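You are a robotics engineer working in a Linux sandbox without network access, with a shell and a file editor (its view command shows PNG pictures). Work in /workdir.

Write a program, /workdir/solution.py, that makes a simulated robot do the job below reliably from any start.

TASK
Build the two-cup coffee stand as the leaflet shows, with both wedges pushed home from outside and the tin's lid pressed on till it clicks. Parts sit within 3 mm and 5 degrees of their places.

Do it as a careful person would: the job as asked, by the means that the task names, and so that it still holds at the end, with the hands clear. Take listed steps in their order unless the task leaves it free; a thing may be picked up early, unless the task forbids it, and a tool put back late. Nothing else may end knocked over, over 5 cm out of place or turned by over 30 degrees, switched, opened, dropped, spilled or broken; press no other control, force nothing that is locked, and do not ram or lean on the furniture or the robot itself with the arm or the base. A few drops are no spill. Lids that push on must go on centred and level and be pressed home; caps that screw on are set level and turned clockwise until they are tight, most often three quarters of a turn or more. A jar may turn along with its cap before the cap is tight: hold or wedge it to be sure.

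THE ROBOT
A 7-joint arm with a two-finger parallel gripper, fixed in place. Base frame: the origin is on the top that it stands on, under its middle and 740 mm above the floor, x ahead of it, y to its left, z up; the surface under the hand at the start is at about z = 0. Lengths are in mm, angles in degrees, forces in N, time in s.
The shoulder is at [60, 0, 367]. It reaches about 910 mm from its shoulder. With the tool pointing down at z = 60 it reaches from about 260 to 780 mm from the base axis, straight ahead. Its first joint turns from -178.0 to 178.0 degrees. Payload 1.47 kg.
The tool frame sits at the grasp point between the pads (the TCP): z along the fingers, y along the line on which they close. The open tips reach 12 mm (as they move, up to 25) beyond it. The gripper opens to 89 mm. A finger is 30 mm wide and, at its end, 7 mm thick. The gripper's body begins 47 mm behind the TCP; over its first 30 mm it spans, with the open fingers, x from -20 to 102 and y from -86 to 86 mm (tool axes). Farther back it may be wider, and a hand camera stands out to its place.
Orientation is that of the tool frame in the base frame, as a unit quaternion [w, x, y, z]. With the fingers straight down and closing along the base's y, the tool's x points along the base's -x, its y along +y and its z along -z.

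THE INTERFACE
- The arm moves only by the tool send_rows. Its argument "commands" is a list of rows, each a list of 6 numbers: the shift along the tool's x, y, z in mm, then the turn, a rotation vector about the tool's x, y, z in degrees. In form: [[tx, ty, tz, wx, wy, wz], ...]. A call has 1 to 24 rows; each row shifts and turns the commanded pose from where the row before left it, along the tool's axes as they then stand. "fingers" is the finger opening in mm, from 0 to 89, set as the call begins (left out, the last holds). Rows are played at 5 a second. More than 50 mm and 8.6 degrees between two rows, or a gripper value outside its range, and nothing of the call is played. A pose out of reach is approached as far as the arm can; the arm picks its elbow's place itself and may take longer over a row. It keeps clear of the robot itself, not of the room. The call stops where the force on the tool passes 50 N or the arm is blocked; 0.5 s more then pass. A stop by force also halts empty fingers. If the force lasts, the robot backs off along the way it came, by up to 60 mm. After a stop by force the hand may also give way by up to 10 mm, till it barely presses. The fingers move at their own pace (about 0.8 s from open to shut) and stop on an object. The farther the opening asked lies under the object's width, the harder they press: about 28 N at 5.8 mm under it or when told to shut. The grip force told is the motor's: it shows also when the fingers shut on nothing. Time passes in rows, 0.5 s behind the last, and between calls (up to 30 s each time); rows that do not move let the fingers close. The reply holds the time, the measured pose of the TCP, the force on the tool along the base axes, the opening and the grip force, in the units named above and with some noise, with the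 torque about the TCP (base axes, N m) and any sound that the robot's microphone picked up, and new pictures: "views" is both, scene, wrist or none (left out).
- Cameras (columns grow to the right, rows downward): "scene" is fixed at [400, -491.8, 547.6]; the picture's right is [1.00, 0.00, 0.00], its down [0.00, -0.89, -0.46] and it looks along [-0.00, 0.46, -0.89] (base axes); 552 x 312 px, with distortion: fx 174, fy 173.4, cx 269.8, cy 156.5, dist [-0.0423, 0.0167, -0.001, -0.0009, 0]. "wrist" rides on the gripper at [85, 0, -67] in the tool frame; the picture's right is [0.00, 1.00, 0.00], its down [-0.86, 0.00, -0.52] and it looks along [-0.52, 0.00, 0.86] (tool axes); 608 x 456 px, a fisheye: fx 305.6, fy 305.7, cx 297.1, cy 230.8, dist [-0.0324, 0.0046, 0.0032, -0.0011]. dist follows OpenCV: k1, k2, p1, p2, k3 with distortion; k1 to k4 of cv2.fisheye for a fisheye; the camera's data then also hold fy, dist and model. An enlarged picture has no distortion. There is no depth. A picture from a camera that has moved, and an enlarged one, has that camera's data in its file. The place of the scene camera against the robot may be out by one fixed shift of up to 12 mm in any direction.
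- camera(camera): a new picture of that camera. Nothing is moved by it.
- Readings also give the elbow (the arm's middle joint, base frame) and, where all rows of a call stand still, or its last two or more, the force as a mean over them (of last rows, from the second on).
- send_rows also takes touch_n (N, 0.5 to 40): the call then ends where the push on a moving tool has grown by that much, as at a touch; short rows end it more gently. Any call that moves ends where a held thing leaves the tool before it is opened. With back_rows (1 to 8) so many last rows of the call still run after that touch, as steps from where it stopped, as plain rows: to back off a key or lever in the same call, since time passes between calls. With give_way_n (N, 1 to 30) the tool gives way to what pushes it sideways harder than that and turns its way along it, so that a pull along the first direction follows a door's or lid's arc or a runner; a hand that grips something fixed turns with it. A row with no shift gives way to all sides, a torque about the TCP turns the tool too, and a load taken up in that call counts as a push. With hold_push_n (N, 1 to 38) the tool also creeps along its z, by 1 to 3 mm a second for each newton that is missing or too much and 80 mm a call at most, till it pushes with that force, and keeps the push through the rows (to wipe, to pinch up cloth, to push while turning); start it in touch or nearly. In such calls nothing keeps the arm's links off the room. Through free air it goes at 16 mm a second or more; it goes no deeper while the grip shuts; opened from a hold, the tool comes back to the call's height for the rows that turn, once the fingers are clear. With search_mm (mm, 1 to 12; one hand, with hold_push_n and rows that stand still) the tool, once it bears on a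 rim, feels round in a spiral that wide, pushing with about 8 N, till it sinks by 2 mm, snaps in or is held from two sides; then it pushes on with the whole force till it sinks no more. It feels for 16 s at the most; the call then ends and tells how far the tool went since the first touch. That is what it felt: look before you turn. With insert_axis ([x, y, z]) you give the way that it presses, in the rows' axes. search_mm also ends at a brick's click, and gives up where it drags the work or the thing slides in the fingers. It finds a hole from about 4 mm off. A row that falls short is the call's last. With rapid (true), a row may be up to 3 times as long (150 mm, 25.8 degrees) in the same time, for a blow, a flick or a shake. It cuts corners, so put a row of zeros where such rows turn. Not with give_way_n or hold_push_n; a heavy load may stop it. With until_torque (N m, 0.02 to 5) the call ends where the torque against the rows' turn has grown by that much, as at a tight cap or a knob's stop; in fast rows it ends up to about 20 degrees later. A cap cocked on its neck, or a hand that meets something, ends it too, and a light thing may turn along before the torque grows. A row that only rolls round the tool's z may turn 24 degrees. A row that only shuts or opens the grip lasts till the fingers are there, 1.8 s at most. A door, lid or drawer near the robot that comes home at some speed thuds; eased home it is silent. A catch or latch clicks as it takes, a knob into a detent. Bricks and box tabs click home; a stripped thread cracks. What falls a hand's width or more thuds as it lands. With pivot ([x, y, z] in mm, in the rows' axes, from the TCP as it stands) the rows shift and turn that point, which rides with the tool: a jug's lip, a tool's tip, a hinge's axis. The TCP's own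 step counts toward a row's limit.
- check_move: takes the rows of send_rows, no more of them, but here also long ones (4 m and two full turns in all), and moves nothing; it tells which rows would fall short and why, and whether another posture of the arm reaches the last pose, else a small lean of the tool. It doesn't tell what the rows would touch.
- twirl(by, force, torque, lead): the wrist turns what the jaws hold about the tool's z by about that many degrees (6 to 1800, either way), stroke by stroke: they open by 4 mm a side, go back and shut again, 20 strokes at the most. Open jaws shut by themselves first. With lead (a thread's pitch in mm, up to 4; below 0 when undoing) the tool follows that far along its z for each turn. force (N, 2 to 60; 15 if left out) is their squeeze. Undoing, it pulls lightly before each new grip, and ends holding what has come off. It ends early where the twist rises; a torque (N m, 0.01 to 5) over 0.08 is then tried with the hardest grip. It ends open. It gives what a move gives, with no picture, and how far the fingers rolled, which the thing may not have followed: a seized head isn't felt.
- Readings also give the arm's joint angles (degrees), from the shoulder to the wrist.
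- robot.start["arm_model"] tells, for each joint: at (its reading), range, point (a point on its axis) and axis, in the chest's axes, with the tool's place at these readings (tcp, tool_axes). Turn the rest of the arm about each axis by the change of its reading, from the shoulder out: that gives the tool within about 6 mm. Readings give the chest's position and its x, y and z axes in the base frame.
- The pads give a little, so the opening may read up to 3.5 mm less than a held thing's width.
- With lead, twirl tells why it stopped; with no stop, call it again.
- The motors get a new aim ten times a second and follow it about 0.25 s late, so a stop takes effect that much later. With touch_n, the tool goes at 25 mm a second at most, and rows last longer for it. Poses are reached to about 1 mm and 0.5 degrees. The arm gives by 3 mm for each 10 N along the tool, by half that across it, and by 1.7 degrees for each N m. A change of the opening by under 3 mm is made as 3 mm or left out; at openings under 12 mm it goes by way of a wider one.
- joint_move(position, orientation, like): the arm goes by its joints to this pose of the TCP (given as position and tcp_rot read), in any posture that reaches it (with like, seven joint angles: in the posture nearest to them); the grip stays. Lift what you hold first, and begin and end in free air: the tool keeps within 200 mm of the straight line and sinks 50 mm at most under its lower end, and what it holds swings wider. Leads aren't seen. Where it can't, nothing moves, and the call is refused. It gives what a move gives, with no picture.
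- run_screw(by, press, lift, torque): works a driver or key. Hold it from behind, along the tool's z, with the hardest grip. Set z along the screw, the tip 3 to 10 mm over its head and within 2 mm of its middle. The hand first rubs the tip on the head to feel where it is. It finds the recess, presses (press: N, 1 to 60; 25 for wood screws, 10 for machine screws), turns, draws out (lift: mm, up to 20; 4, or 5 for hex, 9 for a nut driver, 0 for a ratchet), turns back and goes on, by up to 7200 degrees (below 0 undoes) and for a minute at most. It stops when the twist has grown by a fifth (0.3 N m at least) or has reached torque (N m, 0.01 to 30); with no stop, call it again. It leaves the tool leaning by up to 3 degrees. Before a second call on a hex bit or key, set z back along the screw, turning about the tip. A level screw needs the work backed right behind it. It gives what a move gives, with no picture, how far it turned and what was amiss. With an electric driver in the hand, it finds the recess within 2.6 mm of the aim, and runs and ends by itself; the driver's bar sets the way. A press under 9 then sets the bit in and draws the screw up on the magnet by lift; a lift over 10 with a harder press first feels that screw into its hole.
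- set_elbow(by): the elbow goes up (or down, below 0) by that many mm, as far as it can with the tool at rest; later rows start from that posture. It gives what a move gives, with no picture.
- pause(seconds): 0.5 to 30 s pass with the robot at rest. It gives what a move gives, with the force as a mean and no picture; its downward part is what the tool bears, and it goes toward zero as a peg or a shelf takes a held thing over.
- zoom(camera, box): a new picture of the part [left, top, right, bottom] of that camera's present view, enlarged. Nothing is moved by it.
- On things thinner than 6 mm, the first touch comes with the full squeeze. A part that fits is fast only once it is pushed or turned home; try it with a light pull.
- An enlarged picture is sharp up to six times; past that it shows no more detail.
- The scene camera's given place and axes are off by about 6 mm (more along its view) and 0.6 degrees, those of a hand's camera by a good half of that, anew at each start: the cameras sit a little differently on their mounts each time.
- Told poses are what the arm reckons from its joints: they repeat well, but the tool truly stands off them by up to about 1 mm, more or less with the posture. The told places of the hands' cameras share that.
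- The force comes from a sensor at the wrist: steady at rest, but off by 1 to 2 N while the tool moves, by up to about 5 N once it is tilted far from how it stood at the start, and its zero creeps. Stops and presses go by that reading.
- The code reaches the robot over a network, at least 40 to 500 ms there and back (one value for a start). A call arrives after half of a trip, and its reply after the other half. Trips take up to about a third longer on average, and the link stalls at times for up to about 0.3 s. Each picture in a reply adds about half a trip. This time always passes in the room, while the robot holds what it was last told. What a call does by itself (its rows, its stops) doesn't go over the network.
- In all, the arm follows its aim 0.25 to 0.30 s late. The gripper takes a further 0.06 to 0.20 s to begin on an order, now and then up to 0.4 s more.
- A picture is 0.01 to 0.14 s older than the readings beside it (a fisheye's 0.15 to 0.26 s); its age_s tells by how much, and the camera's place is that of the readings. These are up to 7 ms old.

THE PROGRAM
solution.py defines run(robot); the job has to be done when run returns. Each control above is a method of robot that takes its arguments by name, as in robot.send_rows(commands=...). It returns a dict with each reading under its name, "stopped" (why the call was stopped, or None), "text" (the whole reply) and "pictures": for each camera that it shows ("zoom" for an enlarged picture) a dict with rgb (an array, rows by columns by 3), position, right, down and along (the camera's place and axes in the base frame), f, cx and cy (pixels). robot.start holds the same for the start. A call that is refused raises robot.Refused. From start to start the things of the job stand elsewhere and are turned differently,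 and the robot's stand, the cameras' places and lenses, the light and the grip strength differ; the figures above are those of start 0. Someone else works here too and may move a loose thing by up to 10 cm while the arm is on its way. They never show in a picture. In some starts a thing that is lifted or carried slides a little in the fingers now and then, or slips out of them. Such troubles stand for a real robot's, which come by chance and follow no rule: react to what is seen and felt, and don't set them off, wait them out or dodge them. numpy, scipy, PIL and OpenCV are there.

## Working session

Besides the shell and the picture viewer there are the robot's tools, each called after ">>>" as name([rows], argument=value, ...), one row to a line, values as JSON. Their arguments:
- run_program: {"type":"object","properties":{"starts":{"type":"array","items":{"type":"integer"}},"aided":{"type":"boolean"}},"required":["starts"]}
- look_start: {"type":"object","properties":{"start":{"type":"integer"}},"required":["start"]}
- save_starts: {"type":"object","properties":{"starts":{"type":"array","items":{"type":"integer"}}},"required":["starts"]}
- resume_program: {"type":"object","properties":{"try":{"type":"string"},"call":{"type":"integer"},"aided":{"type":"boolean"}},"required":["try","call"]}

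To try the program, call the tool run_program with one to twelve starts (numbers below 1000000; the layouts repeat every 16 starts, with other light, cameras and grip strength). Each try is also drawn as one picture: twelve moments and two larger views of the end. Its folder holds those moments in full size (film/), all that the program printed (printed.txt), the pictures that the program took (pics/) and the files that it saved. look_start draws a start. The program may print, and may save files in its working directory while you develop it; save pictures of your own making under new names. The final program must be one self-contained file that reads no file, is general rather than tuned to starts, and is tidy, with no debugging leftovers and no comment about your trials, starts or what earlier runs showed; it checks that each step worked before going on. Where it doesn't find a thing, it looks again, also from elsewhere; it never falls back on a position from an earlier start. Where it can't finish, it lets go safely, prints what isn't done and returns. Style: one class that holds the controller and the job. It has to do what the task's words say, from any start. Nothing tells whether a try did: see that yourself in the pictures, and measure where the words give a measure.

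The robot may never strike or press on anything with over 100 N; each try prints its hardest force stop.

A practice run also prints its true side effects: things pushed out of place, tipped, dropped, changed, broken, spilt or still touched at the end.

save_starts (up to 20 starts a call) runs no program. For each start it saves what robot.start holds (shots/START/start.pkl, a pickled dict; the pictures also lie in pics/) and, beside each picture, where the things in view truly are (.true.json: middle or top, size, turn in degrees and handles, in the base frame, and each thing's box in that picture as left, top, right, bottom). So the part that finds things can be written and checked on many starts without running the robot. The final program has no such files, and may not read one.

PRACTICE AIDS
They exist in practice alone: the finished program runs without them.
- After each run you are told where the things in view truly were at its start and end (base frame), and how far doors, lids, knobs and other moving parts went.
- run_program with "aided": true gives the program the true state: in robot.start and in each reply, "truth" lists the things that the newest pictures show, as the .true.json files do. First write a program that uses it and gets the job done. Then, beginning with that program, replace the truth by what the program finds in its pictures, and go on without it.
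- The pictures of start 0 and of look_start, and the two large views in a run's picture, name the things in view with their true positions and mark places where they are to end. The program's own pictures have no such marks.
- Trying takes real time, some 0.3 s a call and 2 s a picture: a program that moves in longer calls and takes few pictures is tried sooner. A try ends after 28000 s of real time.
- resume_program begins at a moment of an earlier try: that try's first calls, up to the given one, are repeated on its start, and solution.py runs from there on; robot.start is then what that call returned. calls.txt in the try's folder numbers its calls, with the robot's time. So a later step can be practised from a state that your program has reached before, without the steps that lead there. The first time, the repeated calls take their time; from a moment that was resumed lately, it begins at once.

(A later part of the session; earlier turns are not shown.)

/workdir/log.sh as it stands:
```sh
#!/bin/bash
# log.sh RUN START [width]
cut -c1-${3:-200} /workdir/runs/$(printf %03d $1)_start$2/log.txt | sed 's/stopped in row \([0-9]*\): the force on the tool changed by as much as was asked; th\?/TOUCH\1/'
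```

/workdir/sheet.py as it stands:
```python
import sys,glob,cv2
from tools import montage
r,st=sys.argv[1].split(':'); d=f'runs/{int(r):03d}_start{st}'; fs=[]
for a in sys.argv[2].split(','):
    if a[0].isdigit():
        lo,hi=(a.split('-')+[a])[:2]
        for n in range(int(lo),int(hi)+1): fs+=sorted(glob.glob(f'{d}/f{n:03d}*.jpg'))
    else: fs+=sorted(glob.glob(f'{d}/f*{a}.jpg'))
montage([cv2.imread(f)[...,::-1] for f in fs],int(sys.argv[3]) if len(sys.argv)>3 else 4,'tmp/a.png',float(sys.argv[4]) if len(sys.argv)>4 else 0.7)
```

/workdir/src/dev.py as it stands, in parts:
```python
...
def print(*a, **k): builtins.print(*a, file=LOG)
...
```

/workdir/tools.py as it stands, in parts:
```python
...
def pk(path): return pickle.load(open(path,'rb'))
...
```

>>> run_program(starts=[16,17,18,19,20,21,22,23,24,25], aided=true)

```text
start 16: the program ran to its end; ended at 1086 s after 740 calls; force stops 0; side effects: none; picture: runs/032_start16/film.png
truly, at the start (base frame, mm): drip dish middle [319.0, -499.0, 8.0], turned -92.0 degrees; enamel cup middle [89.0, -437.0, 29.0], turned -98.0 degrees; stand upright middle [440.0, 195.0, 116.0], turned -90.0 degrees; locking wedge middle [166.0, -117.0, 12.0], turned -71.0 degrees; brass collar middle [174.0, -677.0, 11.0], turned -53.0 degrees; flannel coffee sock middle [433.0, -542.0, 72.0], turned -90.0 degrees; drip dish middle [320.0, -595.0, 8.0], turned -90.0 degrees; enamel cup middle [221.0, -531.0, 29.0], turned -107.0 degrees; stand upright middle [440.0, 130.0, 116.0], turned -90.0 degrees; locking wedge middle [204.0, -253.0, 12.0], turned 97.0 degrees; brass collar middle [359.0, -718.0, 11.0], turned -63.0 degrees; flannel coffee sock middle [433.0, -628.0, 72.0], turned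 -90.0 degrees; name rail middle [375.0, 95.0, 36.0], turned -90.0 degrees; stand top board middle [226.0, 75.0, 7.0], turned -103.0 degrees; painted crest middle [445.0, 55.0, 42.0], turned -90.0 degrees; wooden coffee scoop middle [448.0, -17.0, 62.0], turned -90.0 degrees
truly, at the end (base frame, mm): drip dish middle [298.0, -170.0, 32.0], turned 29.0 degrees; enamel cup middle [286.0, -170.0, 57.0], turned -90.0 degrees; stand upright middle [337.0, -115.0, 120.0], turned -90.0 degrees; locking wedge middle [328.0, -116.0, 215.0], turned -90.0 degrees; brass collar middle [298.0, -171.0, 200.0], turned 91.0 degrees; flannel coffee sock middle [271.0, -171.0, 173.0], turned -90.0 degrees; drip dish middle [297.0, -261.0, 32.0], turned -88.0 degrees; enamel cup middle [286.0, -262.0, 57.0], turned -90.0 degrees; stand upright middle [337.0, -315.0, 120.0], turned -91.0 degrees; locking wedge middle [328.0, -314.0, 215.0], turned 89.0 degrees; brass collar middle [298.0, -261.0, 200.0], turned -36.0 degrees; flannel coffee sock middle [270.0, -262.0, 173.0], turned -90.0 degrees; stand top board middle [313.0, -216.0, 195.0], turned -90.0 degrees; painted crest middle [352.0, -216.0, 220.0], turned -90.0 degrees; wooden coffee scoop middle [357.0, -376.0, 66.0], turned -90.0 degrees; small coffee tin middle [291.0, -377.0, 51.0], turned -52.0 degrees

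start 17: the program ran to its end; ended at 1125 s after 731 calls; force stops 0; side effects: none; picture: runs/032_start17/film.png
truly, at the start (base frame, mm): drip dish middle [321.0, -502.0, 8.0], turned -84.0 degrees; enamel cup middle [95.0, -457.0, 29.0], turned -95.0 degrees; stand upright middle [440.0, 195.0, 116.0], turned -90.0 degrees; locking wedge middle [150.0, -154.0, 12.0], turned -82.0 degrees; brass collar middle [113.0, -679.0, 11.0], turned -62.0 degrees; flannel coffee sock middle [433.0, -542.0, 72.0], turned -90.0 degrees; drip dish middle [324.0, -641.0, 8.0], turned -82.0 degrees; enamel cup middle [222.0, -508.0, 29.0], turned -97.0 degrees; stand upright middle [440.0, 130.0, 116.0], turned -90.0 degrees; locking wedge middle [196.0, -317.0, 12.0], turned 74.0 degrees; brass collar middle [225.0, -610.0, 11.0], turned -79.0 degrees; flannel coffee sock middle [433.0, -628.0, 72.0], turned -90.0 degrees; name rail middle [375.0, 95.0, 36.0], turned -90.0 degrees; stand top board middle [200.0, 83.0, 7.0], turned -81.0 degrees; painted crest middle [445.0, 55.0, 42.0], turned -90.0 degrees; wooden coffee scoop middle [448.0, -17.0, 62.0], turned -90.0 degrees
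truly, at the end (base frame, mm): stand upright middle [337.0, -115.0, 120.0], turned -90.0 degrees; locking wedge middle [328.0, -116.0, 215.0], turned -90.0 degrees; brass collar middle [298.0, -261.0, 200.0], turned 0.0 degrees; flannel coffee sock middle [271.0, -170.0, 173.0], turned -90.0 degrees; drip dish middle [296.0, -261.0, 32.0], turned 128.0 degrees; enamel cup middle [285.0, -261.0, 57.0], turned -90.0 degrees; stand upright middle [337.0, -316.0, 120.0], turned -90.0 degrees; locking wedge middle [328.0, -315.0, 215.0], turned 90.0 degrees; brass collar middle [298.0, -171.0, 200.0], turned -24.0 degrees; flannel coffee sock middle [270.0, -262.0, 173.0], turned -90.0 degrees; name rail middle [353.0, -215.0, 164.0], turned -90.0 degrees; stand top board middle [313.0, -215.0, 195.0], turned -90.0 degrees; painted crest middle [352.0, -216.0, 220.0], turned -90.0 degrees; wooden coffee scoop middle [357.0, -376.0, 66.0], turned -90.0 degrees; small coffee tin middle [291.0, -376.0, 51.0], turned -61.0 degrees; coffee tin lid middle [291.0, -376.0, 90.0], turned -31.0 degrees

start 18: the program ran to its end; ended at 1290 s after 867 calls; force stops 0; side effects: none; picture: runs/032_start18/film.png
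truly, at the start (base frame, mm): drip dish middle [293.0, -504.0, 8.0], turned -81.0 degrees; enamel cup middle [82.0, -439.0, 29.0], turned -86.0 degrees; stand upright middle [440.0, 195.0, 116.0], turned -90.0 degrees; locking wedge middle [88.0, -182.0, 12.0], turned -57.0 degrees; brass collar middle [157.0, -723.0, 11.0], turned -81.0 degrees; flannel coffee sock middle [433.0, -542.0, 72.0], turned -90.0 degrees; drip dish middle [300.0, -629.0, 8.0], turned -81.0 degrees; enamel cup middle [141.0, -593.0, 29.0], turned -113.0 degrees; stand upright middle [440.0, 130.0, 116.0], turned -90.0 degrees; locking wedge middle [200.0, -306.0, 12.0], turned 86.0 degrees; brass collar middle [270.0, -722.0, 11.0], turned -87.0 degrees; flannel coffee sock middle [433.0, -628.0, 72.0], turned -90.0 degrees; name rail middle [375.0, 95.0, 36.0], turned -90.0 degrees; stand top board middle [206.0, 70.0, 7.0], turned -92.0 degrees; painted crest middle [445.0, 55.0, 42.0], turned -90.0 degrees; wooden coffee scoop middle [448.0, -17.0, 62.0], turned -90.0 degrees
truly, at the end (base frame, mm): stand upright middle [337.0, -115.0, 120.0], turned -90.0 degrees; locking wedge middle [328.0, -315.0, 215.0], turned 91.0 degrees; brass collar middle [297.0, -261.0, 200.0], turned 6.0 degrees; flannel coffee sock middle [271.0, -172.0, 173.0], turned -90.0 degrees; drip dish middle [297.0, -260.0, 32.0], turned -52.0 degrees; enamel cup middle [285.0, -260.0, 57.0], turned -90.0 degrees; stand upright middle [337.0, -315.0, 120.0], turned -89.0 degrees; locking wedge middle [328.0, -115.0, 215.0], turned -90.0 degrees; brass collar middle [297.0, -171.0, 200.0], turned -29.0 degrees; flannel coffee sock middle [270.0, -263.0, 173.0], turned -90.0 degrees; name rail middle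 [354.0, -215.0, 164.0], turned -90.0 degrees; stand top board middle [313.0, -216.0, 195.0], turned -90.0 degrees; painted crest middle [351.0, -216.0, 220.0], turned -90.0 degrees; wooden coffee scoop middle [357.0, -377.0, 66.0], turned -90.0 degrees; small coffee tin middle [291.0, -377.0, 51.0], turned -58.0 degrees; coffee tin lid middle [291.0, -377.0, 90.0], turned 11.0 degrees

start 19: the program ran to its end; ended at 1417 s after 879 calls; force stops 0; side effects: none; picture: runs/032_start19/film.png
truly, at the start (base frame, mm): drip dish middle [300.0, -479.0, 8.0], turned -98.0 degrees; enamel cup middle [88.0, -462.0, 29.0], turned -67.0 degrees; stand upright middle [440.0, 195.0, 116.0], turned -90.0 degrees; locking wedge middle [123.0, -173.0, 12.0], turned -68.0 degrees; brass collar middle [233.0, -695.0, 11.0], turned -86.0 degrees; flannel coffee sock middle [433.0, -542.0, 72.0], turned -90.0 degrees; drip dish middle [251.0, -589.0, 8.0], turned -106.0 degrees; enamel cup middle [121.0, -567.0, 29.0], turned -98.0 degrees; stand upright middle [440.0, 130.0, 116.0], turned -90.0 degrees; locking wedge middle [186.0, -195.0, 12.0], turned 61.0 degrees; brass collar middle [375.0, -719.0, 11.0], turned -104.0 degrees; flannel coffee sock middle [433.0, -628.0, 72.0], turned -90.0 degrees; name rail middle [375.0, 95.0, 36.0], turned -90.0 degrees; stand top board middle [234.0, 112.0, 7.0], turned -105.0 degrees; painted crest middle [445.0, 55.0, 42.0], turned -90.0 degrees; wooden coffee scoop middle [448.0, -17.0, 62.0], turned -90.0 degrees
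truly, at the end (base frame, mm): stand upright middle [337.0, -115.0, 120.0], turned -90.0 degrees; locking wedge middle [329.0, -315.0, 215.0], turned 90.0 degrees; brass collar middle [298.0, -170.0, 200.0], turned 61.0 degrees; flannel coffee sock middle [272.0, -171.0, 173.0], turned -90.0 degrees; drip dish middle [298.0, -260.0, 32.0], turned -81.0 degrees; enamel cup middle [287.0, -261.0, 57.0], turned -89.0 degrees; stand upright middle [337.0, -315.0, 120.0], turned -90.0 degrees; locking wedge middle [328.0, -116.0, 215.0], turned -90.0 degrees; brass collar middle [298.0, -262.0, 200.0], turned 15.0 degrees; flannel coffee sock middle [271.0, -262.0, 173.0], turned -90.0 degrees; stand top board middle [313.0, -215.0, 195.0], turned -90.0 degrees; painted crest middle [352.0, -216.0, 220.0], turned -90.0 degrees; wooden coffee scoop middle [358.0, -376.0, 66.0], turned -91.0 degrees; small coffee tin middle [292.0, -377.0, 51.0], turned -96.0 degrees; coffee tin lid middle [292.0, -377.0, 90.0], turned 5.0 degrees; coffee stand base middle [315.0, -250.0, 14.0], turned -90.0 degrees

start 20: the program ran to its end; ended at 1363 s after 838 calls; force stops 0; side effects: none; picture: runs/032_start20/film.png
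truly, at the start (base frame, mm): drip dish middle [292.0, -509.0, 8.0], turned -89.0 degrees; enamel cup middle [161.0, -476.0, 29.0], turned -110.0 degrees; stand upright middle [440.0, 195.0, 116.0], turned -90.0 degrees; locking wedge middle [131.0, -173.0, 12.0], turned -73.0 degrees; brass collar middle [214.0, -725.0, 11.0], turned -113.0 degrees; flannel coffee sock middle [433.0, -542.0, 72.0], turned -90.0 degrees; drip dish middle [307.0, -600.0, 8.0], turned -97.0 degrees; enamel cup middle [180.0, -594.0, 29.0], turned -81.0 degrees; stand upright middle [440.0, 130.0, 116.0], turned -90.0 degrees; locking wedge middle [183.0, -182.0, 12.0], turned 108.0 degrees; brass collar middle [312.0, -721.0, 11.0], turned -102.0 degrees; flannel coffee sock middle [433.0, -628.0, 72.0], turned -90.0 degrees; name rail middle [375.0, 95.0, 36.0], turned -90.0 degrees; stand top board middle [241.0, 97.0, 7.0], turned -86.0 degrees; painted crest middle [445.0, 55.0, 42.0], turned -90.0 degrees; wooden coffee scoop middle [448.0, -17.0, 62.0], turned -90.0 degrees
truly, at the end (base frame, mm): drip dish middle [298.0, -170.0, 32.0], turned -91.0 degrees; enamel cup middle [286.0, -170.0, 57.0], turned -89.0 degrees; stand upright middle [337.0, -115.0, 120.0], turned -90.0 degrees; locking wedge middle [328.0, -116.0, 215.0], turned -90.0 degrees; brass collar middle [298.0, -262.0, 200.0], turned -77.0 degrees; flannel coffee sock middle [271.0, -171.0, 173.0], turned -90.0 degrees; drip dish middle [297.0, -261.0, 32.0], turned -96.0 degrees; enamel cup middle [286.0, -261.0, 57.0], turned -91.0 degrees; stand upright middle [337.0, -315.0, 120.0], turned -91.0 degrees; locking wedge middle [328.0, -314.0, 215.0], turned 89.0 degrees; brass collar middle [298.0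, -172.0, 200.0], turned 12.0 degrees; flannel coffee sock middle [270.0, -262.0, 173.0], turned -90.0 degrees; name rail middle [354.0, -215.0, 164.0], turned -90.0 degrees; stand top board middle [313.0, -216.0, 195.0], turned -90.0 degrees; painted crest middle [352.0, -216.0, 220.0], turned -90.0 degrees; wooden coffee scoop middle [358.0, -377.0, 66.0], turned -90.0 degrees
trouble 679 the collar slipped out of the fingers
trouble 735 the collar slipped out of the fingers

start 21: the program ran to its end; ended at 960 s after 668 calls; force stops 0; side effects: none; picture: runs/032_start21/film.png
truly, at the start (base frame, mm): drip dish middle [314.0, -381.0, 8.0], turned -102.0 degrees; enamel cup middle [172.0, -382.0, 29.0], turned -75.0 degrees; stand upright middle [440.0, 295.0, 116.0], turned -90.0 degrees; locking wedge middle [181.0, -31.0, 12.0], turned -86.0 degrees; brass collar middle [229.0, -626.0, 11.0], turned -103.0 degrees; flannel coffee sock middle [433.0, -442.0, 72.0], turned -90.0 degrees; drip dish middle [279.0, -478.0, 8.0], turned -88.0 degrees; enamel cup middle [129.0, -475.0, 29.0], turned -102.0 degrees; stand upright middle [440.0, 230.0, 116.0], turned -90.0 degrees; locking wedge middle [219.0, -174.0, 12.0], turned 89.0 degrees; brass collar middle [330.0, -613.0, 11.0], turned -111.0 degrees; flannel coffee sock middle [433.0, -528.0, 72.0], turned -90.0 degrees; name rail middle [375.0, 195.0, 36.0], turned -90.0 degrees; stand top board middle [217.0, 198.0, 7.0], turned -115.0 degrees; painted crest middle [445.0, 155.0, 42.0], turned -90.0 degrees; wooden coffee scoop middle [448.0, 83.0, 62.0], turned -90.0 degrees
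truly, at the end (base frame, mm): drip dish middle [298.0, -70.0, 32.0], turned -70.0 degrees; enamel cup middle [286.0, -70.0, 57.0], turned -90.0 degrees; stand upright middle [337.0, -15.0, 120.0], turned -90.0 degrees; locking wedge middle [133.0, -61.0, 12.0], turned -77.0 degrees; brass collar middle [229.0, -626.0, 11.0], turned -103.0 degrees; flannel coffee sock middle [433.0, -442.0, 72.0], turned -90.0 degrees; drip dish middle [298.0, -160.0, 32.0], turned -61.0 degrees; enamel cup middle [287.0, -159.0, 57.0], turned -91.0 degrees; stand upright middle [337.0, -215.0, 120.0], turned -90.0 degrees; locking wedge middle [279.0, -390.0, 12.0], turned 89.0 degrees; brass collar middle [330.0, -613.0, 11.0], turned -111.0 degrees; flannel coffee sock middle [433.0, -528.0, 72.0], turned -90.0 degrees; name rail middle [353.0, -115.0, 164.0], turned -90.0 degrees; stand top board middle [313.0, -116.0, 195.0], turned -90.0 degrees; painted crest middle [445.0, 155.0, 42.0], turned -90.0 degrees; wooden coffee scoop middle [358.0, -276.0, 66.0], turned -90.0 degrees
trouble 183 the hand has no room to take the wedge
trouble 193 the hand has no room to take the wedge
trouble 203 the hand has no room to take the wedge
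trouble 213 the hand has no room to take the wedge
trouble 538 the hand has no room to take the wedge
trouble 551 the hand has no room to take the wedge
trouble 564 the hand has no room to take the wedge
trouble 577 the hand has no room to take the wedge
trouble 590 the hand has no room to take the wedge
trouble 603 the hand has no room to take the wedge
trouble 616 the hand has no room to take the wedge
trouble 629 the hand has no room to take the wedge
trouble 642 the hand has no room to take the wedge
trouble 655 the hand has no room to take the wedge
FAILED at 12 668 RuntimeError('the wedge is not in its place')

start 22: the program ran to its end; ended at 1182 s after 889 calls; force stops 0; side effects: none; picture: runs/032_start22/film.png
truly, at the start (base frame, mm): drip dish middle [288.0, -476.0, 8.0], turned -95.0 degrees; enamel cup middle [179.0, -472.0, 29.0], turned -117.0 degrees; stand upright middle [440.0, 195.0, 116.0], turned -90.0 degrees; locking wedge middle [212.0, -118.0, 12.0], turned -92.0 degrees; brass collar middle [221.0, -719.0, 11.0], turned -117.0 degrees; flannel coffee sock middle [433.0, -542.0, 72.0], turned -90.0 degrees; drip dish middle [266.0, -607.0, 8.0], turned -76.0 degrees; enamel cup middle [163.0, -602.0, 29.0], turned -73.0 degrees; stand upright middle [440.0, 130.0, 116.0], turned -90.0 degrees; locking wedge middle [136.0, -248.0, 12.0], turned 98.0 degrees; brass collar middle [311.0, -712.0, 11.0], turned -81.0 degrees; flannel coffee sock middle [433.0, -628.0, 72.0], turned -90.0 degrees; name rail middle [375.0, 95.0, 36.0], turned -90.0 degrees; stand top board middle [217.0, 67.0, 7.0], turned -84.0 degrees; painted crest middle [445.0, 55.0, 42.0], turned -90.0 degrees; wooden coffee scoop middle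 [448.0, -17.0, 62.0], turned -90.0 degrees
truly, at the end (base frame, mm): drip dish middle [297.0, -170.0, 32.0], turned -64.0 degrees; enamel cup middle [285.0, -170.0, 57.0], turned -90.0 degrees; stand upright middle [337.0, -115.0, 120.0], turned -90.0 degrees; locking wedge middle [328.0, -116.0, 215.0], turned -90.0 degrees; brass collar middle [297.0, -261.0, 200.0], turned 1.0 degrees; flannel coffee sock middle [272.0, -172.0, 173.0], turned -90.0 degrees; drip dish middle [297.0, -261.0, 32.0], turned -78.0 degrees; enamel cup middle [285.0, -261.0, 57.0], turned -90.0 degrees; stand upright middle [337.0, -315.0, 120.0], turned -90.0 degrees; locking wedge middle [328.0, -314.0, 215.0], turned 90.0 degrees; brass collar middle [298.0, -171.0, 200.0], turned 22.0 degrees; flannel coffee sock middle [271.0, -261.0, 173.0], turned -90.0 degrees; name rail middle [353.0, -215.0, 164.0], turned -90.0 degrees; stand top board middle [313.0, -216.0, 195.0], turned -90.0 degrees; painted crest middle [351.0, -216.0, 220.0], turned -90.0 degrees; wooden coffee scoop middle [357.0, -377.0, 66.0], turned -91.0 degrees
trouble 725 the collar slipped out of the fingers
trouble 786 a move ended early: out of reach

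start 23: the program ran to its end; ended at 993 s after 634 calls; force stops 0; side effects: none; picture: runs/032_start23/film.png
truly, at the start (base frame, mm): drip dish middle [317.0, -505.0, 8.0], turned -87.0 degrees; enamel cup middle [171.0, -470.0, 29.0], turned -78.0 degrees; stand upright middle [440.0, 195.0, 116.0], turned -90.0 degrees; locking wedge middle [158.0, -212.0, 12.0], turned -89.0 degrees; brass collar middle [226.0, -627.0, 11.0], turned -115.0 degrees; flannel coffee sock middle [433.0, -542.0, 72.0], turned -90.0 degrees; drip dish middle [322.0, -629.0, 8.0], turned -82.0 degrees; enamel cup middle [122.0, -613.0, 29.0], turned -84.0 degrees; stand upright middle [440.0, 130.0, 116.0], turned -90.0 degrees; locking wedge middle [188.0, -171.0, 12.0], turned 90.0 degrees; brass collar middle [309.0, -738.0, 11.0], turned -63.0 degrees; flannel coffee sock middle [433.0, -628.0, 72.0], turned -90.0 degrees; name rail middle [375.0, 95.0, 36.0], turned -90.0 degrees; stand top board middle [220.0, 80.0, 7.0], turned -107.0 degrees; painted crest middle [445.0, 55.0, 42.0], turned -90.0 degrees; wooden coffee scoop middle [448.0, -17.0, 62.0], turned -90.0 degrees
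truly, at the end (base frame, mm): drip dish middle [297.0, -170.0, 32.0], turned -84.0 degrees; enamel cup middle [286.0, -170.0, 57.0], turned -90.0 degrees; stand upright middle [440.0, 195.0, 116.0], turned -90.0 degrees; locking wedge middle [280.0, -510.0, 12.0], turned -89.0 degrees; brass collar middle [226.0, -627.0, 11.0], turned -115.0 degrees; flannel coffee sock middle [435.0, -542.0, 72.0], turned -88.0 degrees; drip dish middle [297.0, -261.0, 32.0], turned -83.0 degrees; enamel cup middle [285.0, -262.0, 57.0], turned -90.0 degrees; stand upright middle [337.0, -315.0, 120.0], turned -90.0 degrees; locking wedge middle [398.0, -577.0, 6.0], turned 28.0 degrees; brass collar middle [309.0, -738.0, 11.0], turned -63.0 degrees; flannel coffee sock middle [433.0, -628.0, 72.0], turned -90.0 degrees; name rail middle [375.0, 95.0, 36.0], turned -90.0 degrees; stand top board middle [220.0, 80.0, 7.0], turned -107.0 degrees; painted crest middle [445.0, 55.0, 42.0], turned -90.0 degrees; wooden coffee scoop middle [357.0, -377.0, 66.0], turned -90.0 degrees
trouble 149 the wedge slipped out of the fingers
trouble 225 the wedge could not be taken
trouble 296 the hand has no room to take the wedge
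trouble 373 the wedge could not be taken
trouble 626 the upright slipped out of the fingers
FAILED at 9 634 RuntimeError('the upright is nowhere to be seen')

start 24: the program ran to its end; ended at 1620 s after 1278 calls; force stops 0; side effects: cf sock1 is still touched; picture: runs/032_start24/film.png
truly, at the start (base frame, mm): drip dish middle [291.0, -500.0, 8.0], turned -86.0 degrees; enamel cup middle [141.0, -500.0, 29.0], turned -102.0 degrees; stand upright middle [440.0, 195.0, 116.0], turned -90.0 degrees; locking wedge middle [189.0, -60.0, 12.0], turned -67.0 degrees; brass collar middle [203.0, -713.0, 11.0], turned -114.0 degrees; flannel coffee sock middle [433.0, -542.0, 72.0], turned -90.0 degrees; drip dish middle [317.0, -592.0, 8.0], turned -86.0 degrees; enamel cup middle [127.0, -603.0, 29.0], turned -98.0 degrees; stand upright middle [440.0, 130.0, 116.0], turned -90.0 degrees; locking wedge middle [192.0, -181.0, 12.0], turned 76.0 degrees; brass collar middle [323.0, -685.0, 11.0], turned -112.0 degrees; flannel coffee sock middle [433.0, -628.0, 72.0], turned -90.0 degrees; name rail middle [375.0, 95.0, 36.0], turned -90.0 degrees; stand top board middle [255.0, 139.0, 7.0], turned -100.0 degrees; painted crest middle [445.0, 55.0, 42.0], turned -90.0 degrees; wooden coffee scoop middle [448.0, -17.0, 62.0], turned -90.0 degrees
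truly, at the end (base frame, mm): stand upright middle [337.0, -116.0, 120.0], turned -90.0 degrees; locking wedge middle [328.0, -116.0, 215.0], turned -90.0 degrees; brass collar middle [298.0, -262.0, 213.0], turned 76.0 degrees; flannel coffee sock middle [273.0, -170.0, 173.0], turned -93.0 degrees; drip dish middle [297.0, -260.0, 32.0], turned -89.0 degrees; enamel cup middle [285.0, -260.0, 57.0], turned -90.0 degrees; stand upright middle [337.0, -316.0, 120.0], turned -90.0 degrees; locking wedge middle [328.0, -315.0, 215.0], turned 90.0 degrees; brass collar middle [298.0, -171.0, 201.0], turned -71.0 degrees; flannel coffee sock middle [272.0, -260.0, 234.0], turned -90.0 degrees; stand top board middle [313.0, -216.0, 195.0], turned -90.0 degrees; painted crest middle [352.0, -216.0, 220.0], turned -90.0 degrees; wooden coffee scoop middle [358.0, -377.0, 66.0], turned -90.0 degrees; small coffee tin middle [291.0, -377.0, 51.0], turned -44.0 degrees; coffee tin lid middle [291.0, -377.0, 90.0], turned 29.0 degrees; coffee stand base middle [315.0, -250.0, 14.0], turned -90.0 degrees
trouble 789 the sock does not go in
trouble 854 the sock does not go in
trouble 919 the sock does not go in
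trouble 968 the sock does not go home
trouble 999 the sock does not go home
trouble 1062 the sock does not go in
trouble 1125 the sock does not go in
trouble 1188 the sock does not go in
trouble 1234 the sock does not go home
trouble 1277 the sock does not go home
FAILED at 18 1278 RuntimeError('the sock is not in its place')

start 25: the program ran to its end; ended at 1162 s after 766 calls; force stops 0; side effects: none; picture: runs/032_start25/film.png
truly, at the start (base frame, mm): drip dish middle [327.0, -492.0, 8.0], turned -86.0 degrees; enamel cup middle [109.0, -482.0, 29.0], turned -58.0 degrees; stand upright middle [440.0, 195.0, 116.0], turned -90.0 degrees; locking wedge middle [197.0, -127.0, 12.0], turned -120.0 degrees; brass collar middle [214.0, -732.0, 11.0], turned -74.0 degrees; flannel coffee sock middle [433.0, -542.0, 72.0], turned -90.0 degrees; drip dish middle [302.0, -595.0, 8.0], turned -59.0 degrees; enamel cup middle [161.0, -575.0, 29.0], turned -85.0 degrees; stand upright middle [440.0, 130.0, 116.0], turned -90.0 degrees; locking wedge middle [188.0, -285.0, 12.0], turned 89.0 degrees; brass collar middle [321.0, -719.0, 11.0], turned -97.0 degrees; flannel coffee sock middle [433.0, -628.0, 72.0], turned -90.0 degrees; name rail middle [375.0, 95.0, 36.0], turned -90.0 degrees; stand top board middle [220.0, 111.0, 7.0], turned -72.0 degrees; painted crest middle [445.0, 55.0, 42.0], turned -90.0 degrees; wooden coffee scoop middle [448.0, -17.0, 62.0], turned -90.0 degrees
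truly, at the end (base frame, mm): drip dish middle [298.0, -170.0, 32.0], turned -85.0 degrees; enamel cup middle [286.0, -170.0, 57.0], turned -91.0 degrees; stand upright middle [337.0, -115.0, 120.0], turned -90.0 degrees; locking wedge middle [328.0, -116.0, 215.0], turned -90.0 degrees; brass collar middle [298.0, -261.0, 200.0], turned 16.0 degrees; flannel coffee sock middle [271.0, -171.0, 173.0], turned -90.0 degrees; drip dish middle [297.0, -260.0, 32.0], turned -57.0 degrees; enamel cup middle [287.0, -261.0, 57.0], turned -90.0 degrees; stand upright middle [337.0, -315.0, 120.0], turned -90.0 degrees; locking wedge middle [328.0, -315.0, 215.0], turned 90.0 degrees; brass collar middle [298.0, -171.0, 200.0], turned 19.0 degrees; flannel coffee sock middle [271.0, -262.0, 173.0], turned -90.0 degrees; stand top board middle [312.0, -215.0, 195.0], turned -90.0 degrees; painted crest middle [351.0, -216.0, 220.0], turned -90.0 degrees; wooden coffee scoop middle [358.0, -377.0, 66.0], turned -90.0 degrees; small coffee tin middle [291.0, -376.0, 51.0], turned -82.0 degrees
```

```bash
cd /workdir && cat > st.py <<'E'
import re,glob,sys,numpy as np
run=int(sys.argv[1])
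for f in sorted(glob.glob(f'runs/{run:03d}_start*/log.txt')):
    s=f.split('_start')[1].split('/')[0]
    for l in open(f):
        m=re.match(r' v(\d+) held (\w+) (\S+) (\S+) at \[(.*?)\] d \[(.*?)\]( TRUE\[(.*?)\] y(\S*) t(\S+))?',l)
        if m:
            d=np.array(m[6].split(),float); e=np.array(m[8].split(),float) if m[7] else np.zeros(3)
            if np.abs(d).max()>2.2 or np.abs(e).max()>2.2 and m[2]!='sock' or float(m[4])<.55: print(s,'v'+m[1],m[2],m[3],m[4],'d',*d[[0,1,5]],'err',*e,m[9] or '',m[10] or '')
        if 'left the tool' in l or 'TROUBLE' in l and 'slipped' in l: print(s,l[:150].strip())
E
python st.py 32 | cut -c1-170
```

```text
17 v73 upright 0.71 0.77 d -2.3 2.3 -0.5 err 1.5 -0.2 1.9 0 0/1
17 v105 crest 0.81 0.95 d -0.7 2.7 -0.0 err 0.3 -1.0 3.1 0 0/0
18 v50 wedge 0.98 0.98 d -0.2 -0.1 0.1 err -2.4 0.9 0.2 -1 0/0
18 v97 rail 0.97 0.97 d -0.1 0.1 0.0 err -0.4 0.4 -2.3 0 0/0
19 v68 scoop 0.60 0.74 d 5.0 -4.0 2.7 err -0.5 3.5 -4.6 0 0/3
19 v73 scoop 0.59 0.82 d 1.2 -0.1 -3.1 err -0.2 0.4 -1.5 0 4/3
19 v78 scoop 0.74 0.83 d 0.2 -1.2 2.5 err -0.2 0.9 -2.5 -1 1/2
19 v88 upright 0.68 0.72 d -2.4 1.8 0.6 err 3.2 -0.2 1.3 0 0/1
20 v94 board 0.43 0.87 d 0.1 4.3 1.6 err -0.9 0.0 0.1 0 2/2
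20 #679 t1108.1 send_ {} p[260.7, -579.9, 271.4] F[-0.2, -0.3, -0.4] w17.9/2.1 q[-68, 31, -4, 84, 2, 65, 46] stopped in row 5: the held thing left the
20 TROUBLE 679 1108.1 the collar slipped out of the fingers | t: 1108.1 position: [260.7, -579.9, 271.4] tcp_rot: [-0.001, -0.514, 0.858, -0.001] force:
20 #735 t1197.0 send_ {'touch_n': 4} p[207.4, -586.4, 71.8] F[0.0, -0.8, 0.2] w11.2/2.2 q[-69, 43, -6, 105, -18, 23, 61] stopped in row 2: the held th
20 TROUBLE 735 1197.0 the collar slipped out of the fingers | t: 1197.0 position: [207.4, -586.4, 71.8] tcp_rot: [-0.112, -0.511, 0.85, -0.067] force: [0
20 v140 sock 0.40 0.80 d 0.1 0.4 2.8 err -2.6 0.1 -45.9 0 3/3
21 v86 upright 0.59 0.79 d -0.9 8.1 0.5 err 1.2 0.7 0.1 0 1/1
22 v66 scoop 0.56 0.82 d 1.5 -2.7 1.9 err -0.8 1.7 -1.6 0 1/2
22 v86 upright 0.30 0.74 d 0.1 7.7 2.3 err 1.5 0.6 0.2 0 2/2
22 v91 upright 0.60 0.80 d -1.8 7.6 0.3 err 1.3 0.9 1.2 0 1/0
22 v101 rail 0.87 0.87 d -0.1 0.2 0.0 err 0.0 0.3 -4.3 0 1/0
22 #725 t964.8 send_ {} p[267.1, -553.6, 116.1] F[-0.1, 0.6, 1.5] w0.0/21.6 q[-64, 34, -4, 110, -17, 24, 54] stopped in row 6: the held thing left the
22 TROUBLE 725 964.8 the collar slipped out of the fingers | t: 964.8 position: [267.1, -553.6, 116.1] tcp_rot: [-0.102, -0.593, 0.795, -0.078] force: [-
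23 #149 t247.5 send_ {} p[291.7, -558.8, 121.8] F[-0.6, 0.1, 0.2] w0.0/19.7 q[-69, 58, -3, 61, 9, 80, 16] stopped in row 4: the held thing left the to
23 TROUBLE 149 247.5 the wedge slipped out of the fingers | t: 247.5 position: [291.7, -558.8, 121.8] tcp_rot: [0.125, -0.696, 0.696, 0.124] force: [-0.6
23 v87 cup 0.62 0.69 d -0.7 1.3 2.7 err -1.1 0.3 -0.1 -4 1/2
23 v107 scoop 0.82 0.91 d 1.8 -2.1 1.3 err -0.5 1.8 -2.6 0 0/1
23 v117 upright 0.35 0.82 d -1.4 5.4 1.2 err 0.6 0.1 0.7 0 2/1
23 #626 t979.4 send_ {} p[431.5, 194.6, 305.3] F[-0.3, 0.0, 0.5] w0.0/22.3 q[26, -8, 2, 130, 0, 58, 27] stopped in row 4: the held thing left the tool
23 TROUBLE 626 979.4 the upright slipped out of the fingers | t: 979.4 position: [431.5, 194.6, 305.3] tcp_rot: [-0.002, 1.0, 0.002, 0.0] force: [-0.3, 0
25 v78 upright 0.69 0.78 d -2.3 1.1 -0.8 err 0.8 1.3 0.8 0 0/1
25 v105 crest 0.74 0.93 d 0.3 0.9 -3.1 err 0.2 0.4 1.1 1 0/3
```

```bash
cd /workdir && ls runs/032_start23/film | head -20; tail -22 runs/032_start23/log.txt | cut -c1-200 | grep -v "^  File\|^    " 
```

```text
00_0s.png
01_38s.png
02_93s.png
03_136s.png
04_188s.png
05_265s.png
06_328s.png
07_450s.png
08_616s.png
09_763s.png
10_891s.png
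11_993s.png
RuntimeError: the upright is nowhere to be seen
```

View /workdir/runs/032_start23/film.png

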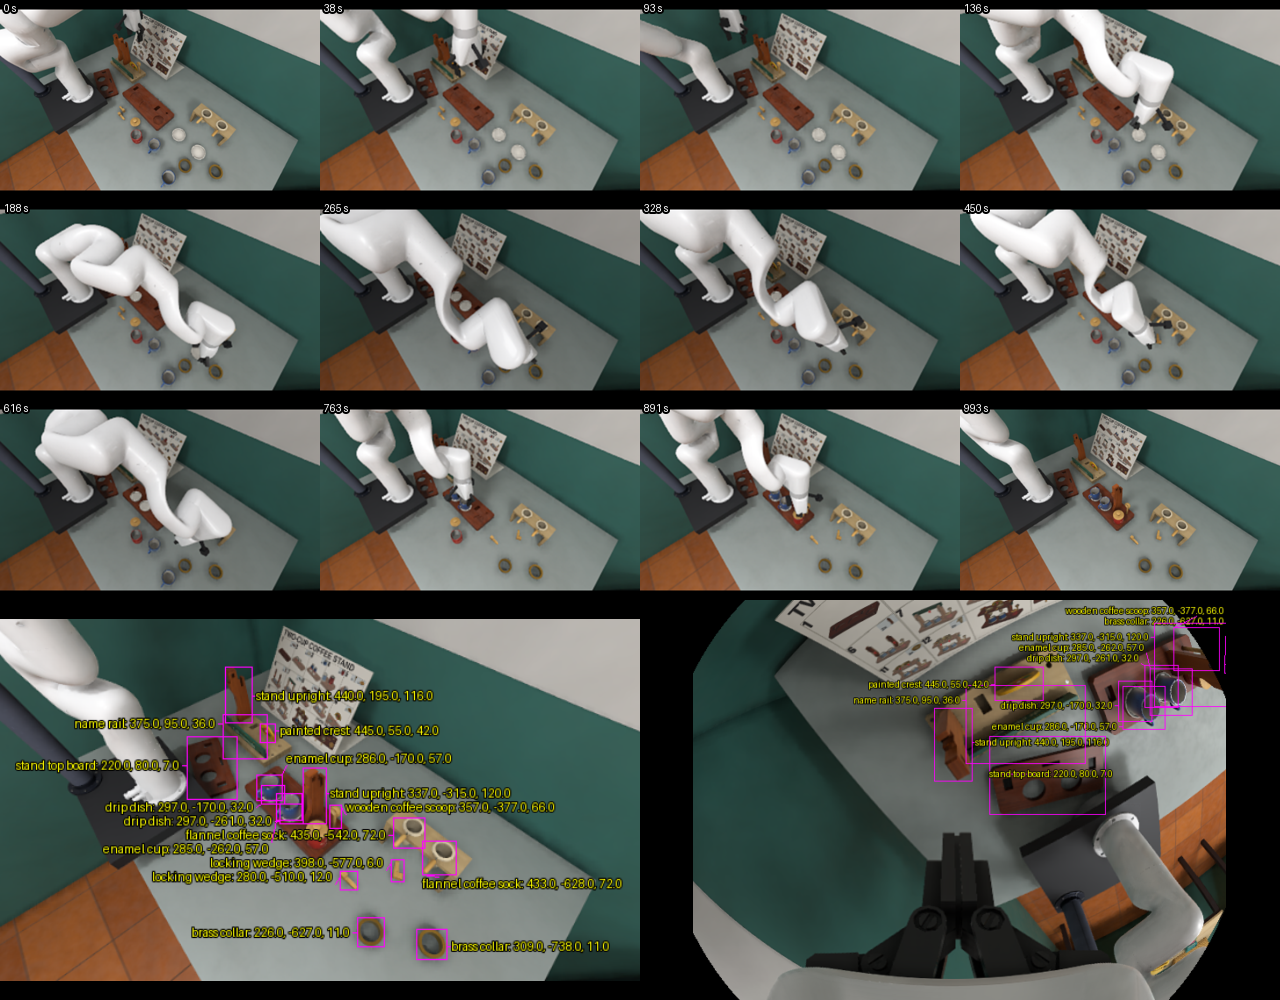

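```bash
cd /workdir && ./log.sh 32 24 190 | sed -n '/== 15 collar/,/TROUBLE/p' | grep -v "touch_n': 4} p" | head -60; ./log.sh 32 22 250 | grep -B8 -A3 "TROUBLE 786"
```

```text
== 15 collar: call 577 t 777.3 cpu 53
 grip collar #42 lean -15 yaw 137 spin None room 12.2
 v106 collar ok 1.00 at [ 323.  -684.7    0.     2.1    0.     0. ] d [0.  2.8 0.  0.  0.  0. ] TRUE[-0.  -0.3  0.5] y t0/0
 v107 collar ok 0.74 at [ 323.7 -684.9    0.     2.1    0.     0. ] d [ 0.7 -0.2  0.   0.   0.   0. ] TRUE[-0.7 -0.1  0.5] y t0/0
 spot [ 260.   -580.      0.      2.06    0.      0.  ] 0.0
 v108 held collar 1.00 1.00 at [ 244.  -565.2   82.9    2.1    0.1    0.1] d [ 0.5 -0.7 -0.1 -0.   0.   0.2] TRUE[-1.   0.2 -0.4] y t0/0
   #595 t806.8 send_ {'touch_n': 3} p[255.2, -575.6, 33.3] F[-0.1, 0.0, 0.4] w59.3/25.8 q[-76, 48, 4, 104, 17, 15, -46] stopped in row 6: the force on the tool changed by as much as was aske
 grip collar #4 lean 0 yaw 62 spin 30 room 25.0
 v109 collar ok 0.99 at [ 259.  -579.6    0.     2.1   -0.     0. ] d [-1.   0.7  0.   0.  -0.   0. ] TRUE[-0.  -0.4  0.5] y t0/0
 v110 collar ok 0.86 at [ 259.6 -579.8    0.     2.1   -0.     0. ] d [ 0.5 -0.3  0.   0.   0.   0. ] TRUE[-0.6 -0.2  0.5] y t0/0
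 v111 held collar 0.97 0.97 at [ 296.4 -170.6  249.1   29.9   -0.1    0. ] d [ 0.6 -0.6 -0.1  0.   0.   0.2] TRUE[ 0.6  0.6 -0.6] y t0/0
 v112 board ok 0.98 at [ 312.2 -215.9  188.4    0.     0.     0.1] d [ 0.2 -0.1  0.   0.  -0.  -0. ] TRUE[-0.2  0.9 -0.4] y0 t0/0
  before press [-0.14 -0.61 -0.14 -0.21 -0.04  0.07]
   #623 t844.5 send_ {'touch_n': 10} p[297.0, -171.2, 224.8] F[-0.8, 1.0, 0.3] w59.7/25.4 q[-36, -27, 0, 160, 0, 46, 54] stopped in row 5: the force on the tool changed by as much as was ask
  after press [-0.34 -0.96 -0.24 -0.21 -0.04  0.07]
 v113 collar ok 1.00 at [ 296.9 -171.9  190.9   30.    -0.2    0.3] d [-0.3 -0.9  0.4  0.2 -0.2  0. ] TRUE[ 0.1  1.  -0.4] y t0/0
  SEATED collar [-0.32 -0.94  0.43  0.23 -0.17  0.  ] nominal [-0.13 -1.74 -0.38] []
== 16 collar: call 629 t 850.7 cpu 55
 grip collar #32 lean -15 yaw 61 spin None room 25.0
 v114 collar ok 1.00 at [ 203.  -713.3    0.     0.6   -0.     0. ] d [ 3.1  0.4  0.   0.  -0.   0. ] TRUE[-0.   0.3  0.5] y t0/0
 v115 collar ok 0.76 at [ 202.8 -713.3    0.     0.6   -0.     0. ] d [-0.2 -0.   0.   0.  -0.   0. ] TRUE[0.2 0.3 0.5] y t0/0
 spot [ 200.   -600.      0.      0.65    0.      0.  ] 0.0
 v116 held collar 1.00 1.00 at [ 210.1 -580.8   82.3    0.4    0.    -0.1] d [ 0.3 -0.8 -0.1  0.   0.   0.2] TRUE[-0.1 -0.2 -0.8] y t0/0
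   #648 t879.5 send_ {'touch_n': 3} p[203.0, -594.6, 33.0] F[-0.1, 0.2, 0.5] w59.7/25.3 q[-70, 49, -6, 101, -19, 21, 63] stopped in row 7: the force on the tool changed by as much as was ask
 grip collar #3 lean 0 yaw 46 spin 60 room 25.0
 v117 collar ok 0.97 at [ 199.3 -599.4   -0.     0.7   -0.     0. ] d [-0.3  0.9 -0.   0.  -0.   0. ] TRUE[ 0.7 -0.6  0.5] y t0/0
 v118 collar ok 0.80 at [ 200.1 -600.     0.     0.7    0.     0. ] d [ 0.9 -0.7  0.   0.   0.   0. ] TRUE[-0.1  0.   0.5] y t0/0
 v119 held collar 0.96 0.96 at [ 296.8 -260.9  248.7   59.9   -0.1    0.1] d [ 0.5 -0.6 -0.1  0.   0.   0.2] TRUE[ 0.1  0.9 -0.2] y t0/0
 v120 board ok 1.00 at [ 312.5 -216.5  188.4    0.     0.     0.1] d [ 0.4 -0.5  0.  -0.   0.   0. ] TRUE[-0.6  0.5 -0.4] y0 t0/0
  before press [-0.04 -0.05  0.15 -0.22 -0.16  0.05]
   #676 t914.4 send_ {'touch_n': 10} p[297.6, -262.0, 224.2] F[0.1, 0.4, 0.6] w58.5/24.3 q[-47, -13, -1, 149, 0, 44, 27] stopped in row 6: the force on the tool changed by as much as was ask
  after press [-0.18 -0.6  -0.55 -0.22 -0.16  0.05]
 v121 collar ok 0.98 at [ 297.2 -261.3  191.2   60.1   -0.3    0.3] d [ 0.2 -0.1  0.8  0.3 -0.3  0. ] TRUE[-0.2  0.4 -0.7] y t0/0
  SEATED collar [ 0.17 -0.05  0.8   0.27 -0.28  0.03] nominal [ 0.24 -1.18 -0.12] []
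== 17 sock: call 682 t 920.5 cpu 57
 grip sock #0 lean 0 yaw -180 spin 0 room 9.0
 v122 sock ok 0.90 at [ 460.6 -541.4  110.     0.     0.     0. ] d [ 0.7  0.2 -0.   0.   0.  -0. ] TRUE[ -1.1  -0.5 -45.5] y0 t0/0
 v123 sock ok 0.83 at [ 461.2 -541.7  110.    -0.1    0.     0. ] d [ 0.6 -0.3 -0.   0.   0.  -0.1] TRUE[ -1.7  -0.3 -45.5] y0 t0/0
   REFUSED joint_move it found no way there; nothing moved [ 239. -170.  375.] [-44. -47.   0. 147.   0.  80. -44.]
   REFUSED joint_move it found no way there; nothing moved [ 239. -170.  375.] [-44. -47.   0. 147.   0.  80. -44.]
 v124 held sock 0.80 0.80 at [ 297.  -170.7  349.8   -0.2    0.    -0.1] d [ 0.2 -0.7 -0.1 -0.   0.1 -0.1] TRUE[ -0.5   0.6 -46.3] y0 t0/0
 v125 collar ok 1.00 at [ 297.6 -171.2  190.9   30.    -0.2    0.3] d [ 1.   0.3 -0.   0.   0.   0. ] TRUE[-0.6  0.2 -0.4] y t0/0
  before press [ 0.2  -0.15 -0.35 -0.16 -0.19 -0.  ]
  after press [ 0.35 -0.35 -0.54 -0.16 -0.31 -0.  ]
 v126 sock ok 0.96 at [ 297.1 -171.7  211.7   -0.2    0.2   -0. ] d [-0.5 -0.4 -0.2 -0.   0.2 -0.2] TRUE[ -0.6   0.6 -46.3] y0 t0/0
  SEATED sock [-0.49 -0.4  -0.25 -0.02  0.21 -0.19] nominal [ 0.11 -1.53 -0.62] []
== 18 sock: call 716 t 965.0 cpu 58
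 grip sock #2 lean -15 yaw -180 spin 0 room 8.2
 v127 sock ok 0.91 at [ 460.3 -627.4  110.     0.     0.     0. ] d [ 0.3  0.2 -0.  -0.   0.  -0. ] TRUE[ -0.8  -0.5 -45.5] y0 t0/0
 v128 sock ok 0.91 at [ 460.9 -628.2  110.    -0.     0.     0. ] d [ 0.6 -0.7  0.   0.  -0.  -0.1] TRUE[ -1.4   0.2 -45.5] y0 t0/0
 v129 held sock 0.83 0.85 at [ 297.3 -260.5  349.    -0.2    1.4   -0.2] d [ 0.9 -1.5 -0.1 -0.   0.1  1.2] TRUE[ -1.    0.4 -46.2] y0 t0/1
 v130 collar MISS 0.00 at [ 297.2 -261.3  191.2   60.1   -0.3    0.3] d [ 0. -0. -0. -0.  0.  0.] TRUE[ 2.8 11.4 11.3] y t180/0
TROUBLE 789 1053.8 the sock does not go in | t: 1053.8 position: [232.2, -262.5, 244.4] tcp_rot: [-0.002, 0.99, -0.001, 0.143] force: [-0.9, 0.4, 1.7] moment: [-0.01, -0.08, -0.01] gripper_w
  SEATED collar [-0.85  0.35 -0.03  0.64 -0.17 -0.02] nominal [ 1.09 -1.   -0.56] []
== 16 collar: call 765 t 1015.6 cpu 59
 grip collar #32 lean -15 yaw 61 spin None room 25.0
 v135 collar ok 0.73 at [ 220.1 -719.6    0.     1.5   -0.    -0. ] d [ 3.1  1.6  0.   0.  -0.   0. ] TRUE[0.9 0.6 0.5] y t0/0
 v136 collar ok 0.98 at [ 219.9 -719.2    0.     1.5   -0.     0. ] d [-0.2  0.4  0.   0.  -0.  -0. ] TRUE[1.1 0.2 0.5] y t0/0
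 spot [ 200.   -600.      0.      1.48    0.      0.  ] 0.0
 v137 held collar 0.99 0.99 at [ 210.1 -580.9   82.3    1.4   -0.1    0.1] d [ 0.3 -0.6 -0.1 -0.   0.   0.1] TRUE[ 0.9  0.9 -0.8] y t0/0
   #783 t1041.2 send_ {'touch_n': 4} p[204.4, -597.1, 47.5] F[0.0, 0.2, 8.2] w45.2/6.9 q[-69, 47, -6, 101, -18, 22, 61] TOUCH2 
TROUBLE 786 1044.9 a move ended early: out of reach | t: 1044.9 position: [204.0, -592.7, 52.4] tcp_rot: [-0.112, -0.507, 0.852, -0.067] force: [-0.6, -0.1, 1.5] moment: [0.06, -0.11, 0.02] gripper_width: 66.8 finger_force: 0.0 joint angles: [-69.2, 
Trying again, since a move ended early: out of reach.
FIND AGAIN collar [ 201.7  -601.79   14.64    1.38    0.07   -0.11]
 v139 collar ok 1.00 at [ 184.2 -586.6    0.     4.4    0.    -0. ] d [-1.8  1.   0.  -0.   0.  -0. ] TRUE[-0.2  0.6  0.5] y t0/0
```

```bash
cd /workdir && python - <<'E'
import tools
for n in range(121,132):
    d=tools.pk(f'runs/032_start24/v{n:03d}.pkl')
    print(n,[(t['name'][-6:],t['centre'],t['tilt']) for t in d['truth'] if 'collar' in t['name'] or 'sock' in t['name']])
E
python sheet.py 32:24 124-126,129-130 5 0.6; grep -n "" runs/032_start24/calls.txt | sed -n '716,745p' | cut -d: -f2 | tr '\n' ';'
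```

```text
121 [('collar', [297.0, -261.0, 201.0], 0), ('e sock', [433.0, -542.0, 72.0], 0), ('collar', [297.0, -171.0, 201.0], 0), ('e sock', [433.0, -628.0, 72.0], 0)]
122 [('collar', [297.0, -261.0, 201.0], 0), ('e sock', [433.0, -542.0, 72.0], 0), ('collar', [297.0, -171.0, 201.0], 0), ('e sock', [433.0, -628.0, 72.0], 0)]
123 [('collar', [297.0, -261.0, 201.0], 0), ('e sock', [433.0, -542.0, 72.0], 0), ('collar', [297.0, -171.0, 201.0], 0), ('e sock', [433.0, -628.0, 72.0], 0)]
124 [('collar', [297.0, -261.0, 201.0], 0), ('e sock', [270.0, -170.0, 311.0], 0), ('collar', [297.0, -171.0, 201.0], 0), ('e sock', [433.0, -628.0, 72.0], 0)]
125 [('collar', [297.0, -261.0, 201.0], 0), ('e sock', [269.0, -171.0, 280.0], 0), ('collar', [297.0, -171.0, 201.0], 0), ('e sock', [433.0, -628.0, 72.0], 0)]
126 [('collar', [300.0, -250.0, 213.0], 180), ('e sock', [270.0, -171.0, 173.0], 0), ('collar', [297.0, -171.0, 201.0], 0), ('e sock', [433.0, -628.0, 72.0], 0)]
127 [('collar', [300.0, -250.0, 213.0], 180), ('e sock', [270.0, -171.0, 173.0], 0), ('collar', [297.0, -171.0, 201.0], 0), ('e sock', [433.0, -628.0, 72.0], 0)]
128 [('collar', [300.0, -250.0, 213.0], 180), ('e sock', [270.0, -171.0, 173.0], 0), ('collar', [297.0, -171.0, 201.0], 0), ('e sock', [433.0, -628.0, 72.0], 0)]
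129 [('collar', [300.0, -250.0, 213.0], 180), ('e sock', [270.0, -171.0, 173.0], 0), ('collar', [297.0, -171.0, 201.0], 0), ('e sock', [270.0, -260.0, 311.0], 0)]
130 [('collar', [300.0, -250.0, 213.0], 180), ('e sock', [270.0, -171.0, 173.0], 0), ('collar', [297.0, -171.0, 201.0], 0), ('e sock', [270.0, -260.0, 280.0], 1)]
131 [('collar', [298.0, -263.0, 213.0], 180), ('e sock', [270.0, -172.0, 173.0], 0), ('collar', [298.0, -171.0, 201.0], 0), ('e sock', [271.0, -260.0, 310.0], 1)]
716 968.8 s joint_move;717 970.2 s send_rows;718 970.2 s zoom;719 970.5 s check_move;720 973.7 s send_rows;721 975.5 s send_rows;722 975.5 s zoom;723 977.0 s send_rows;724 980.3 s send_rows;725 981.7 s send_rows;726 982.7 s send_rows;727 985.4 s joint_move;728 985.4 s zoom;729 988.0 s send_rows;730 988.0 s zoom;731 989.1 s send_rows;732 990.0 s send_rows;733 991.0 s send_rows;734 992.0 s send_rows;735 997.4 s send_rows;736 998.5 s send_rows;737 999.4 s send_rows;738 1000.4 s send_rows;739 1001.7 s send_rows;740 1002.7 s send_rows;741 1003.7 s send_rows;742 1004.9 s send_rows;743 1005.9 s send_rows;744 1006.8 s send_rows;745 1008.2 s send_rows;
```

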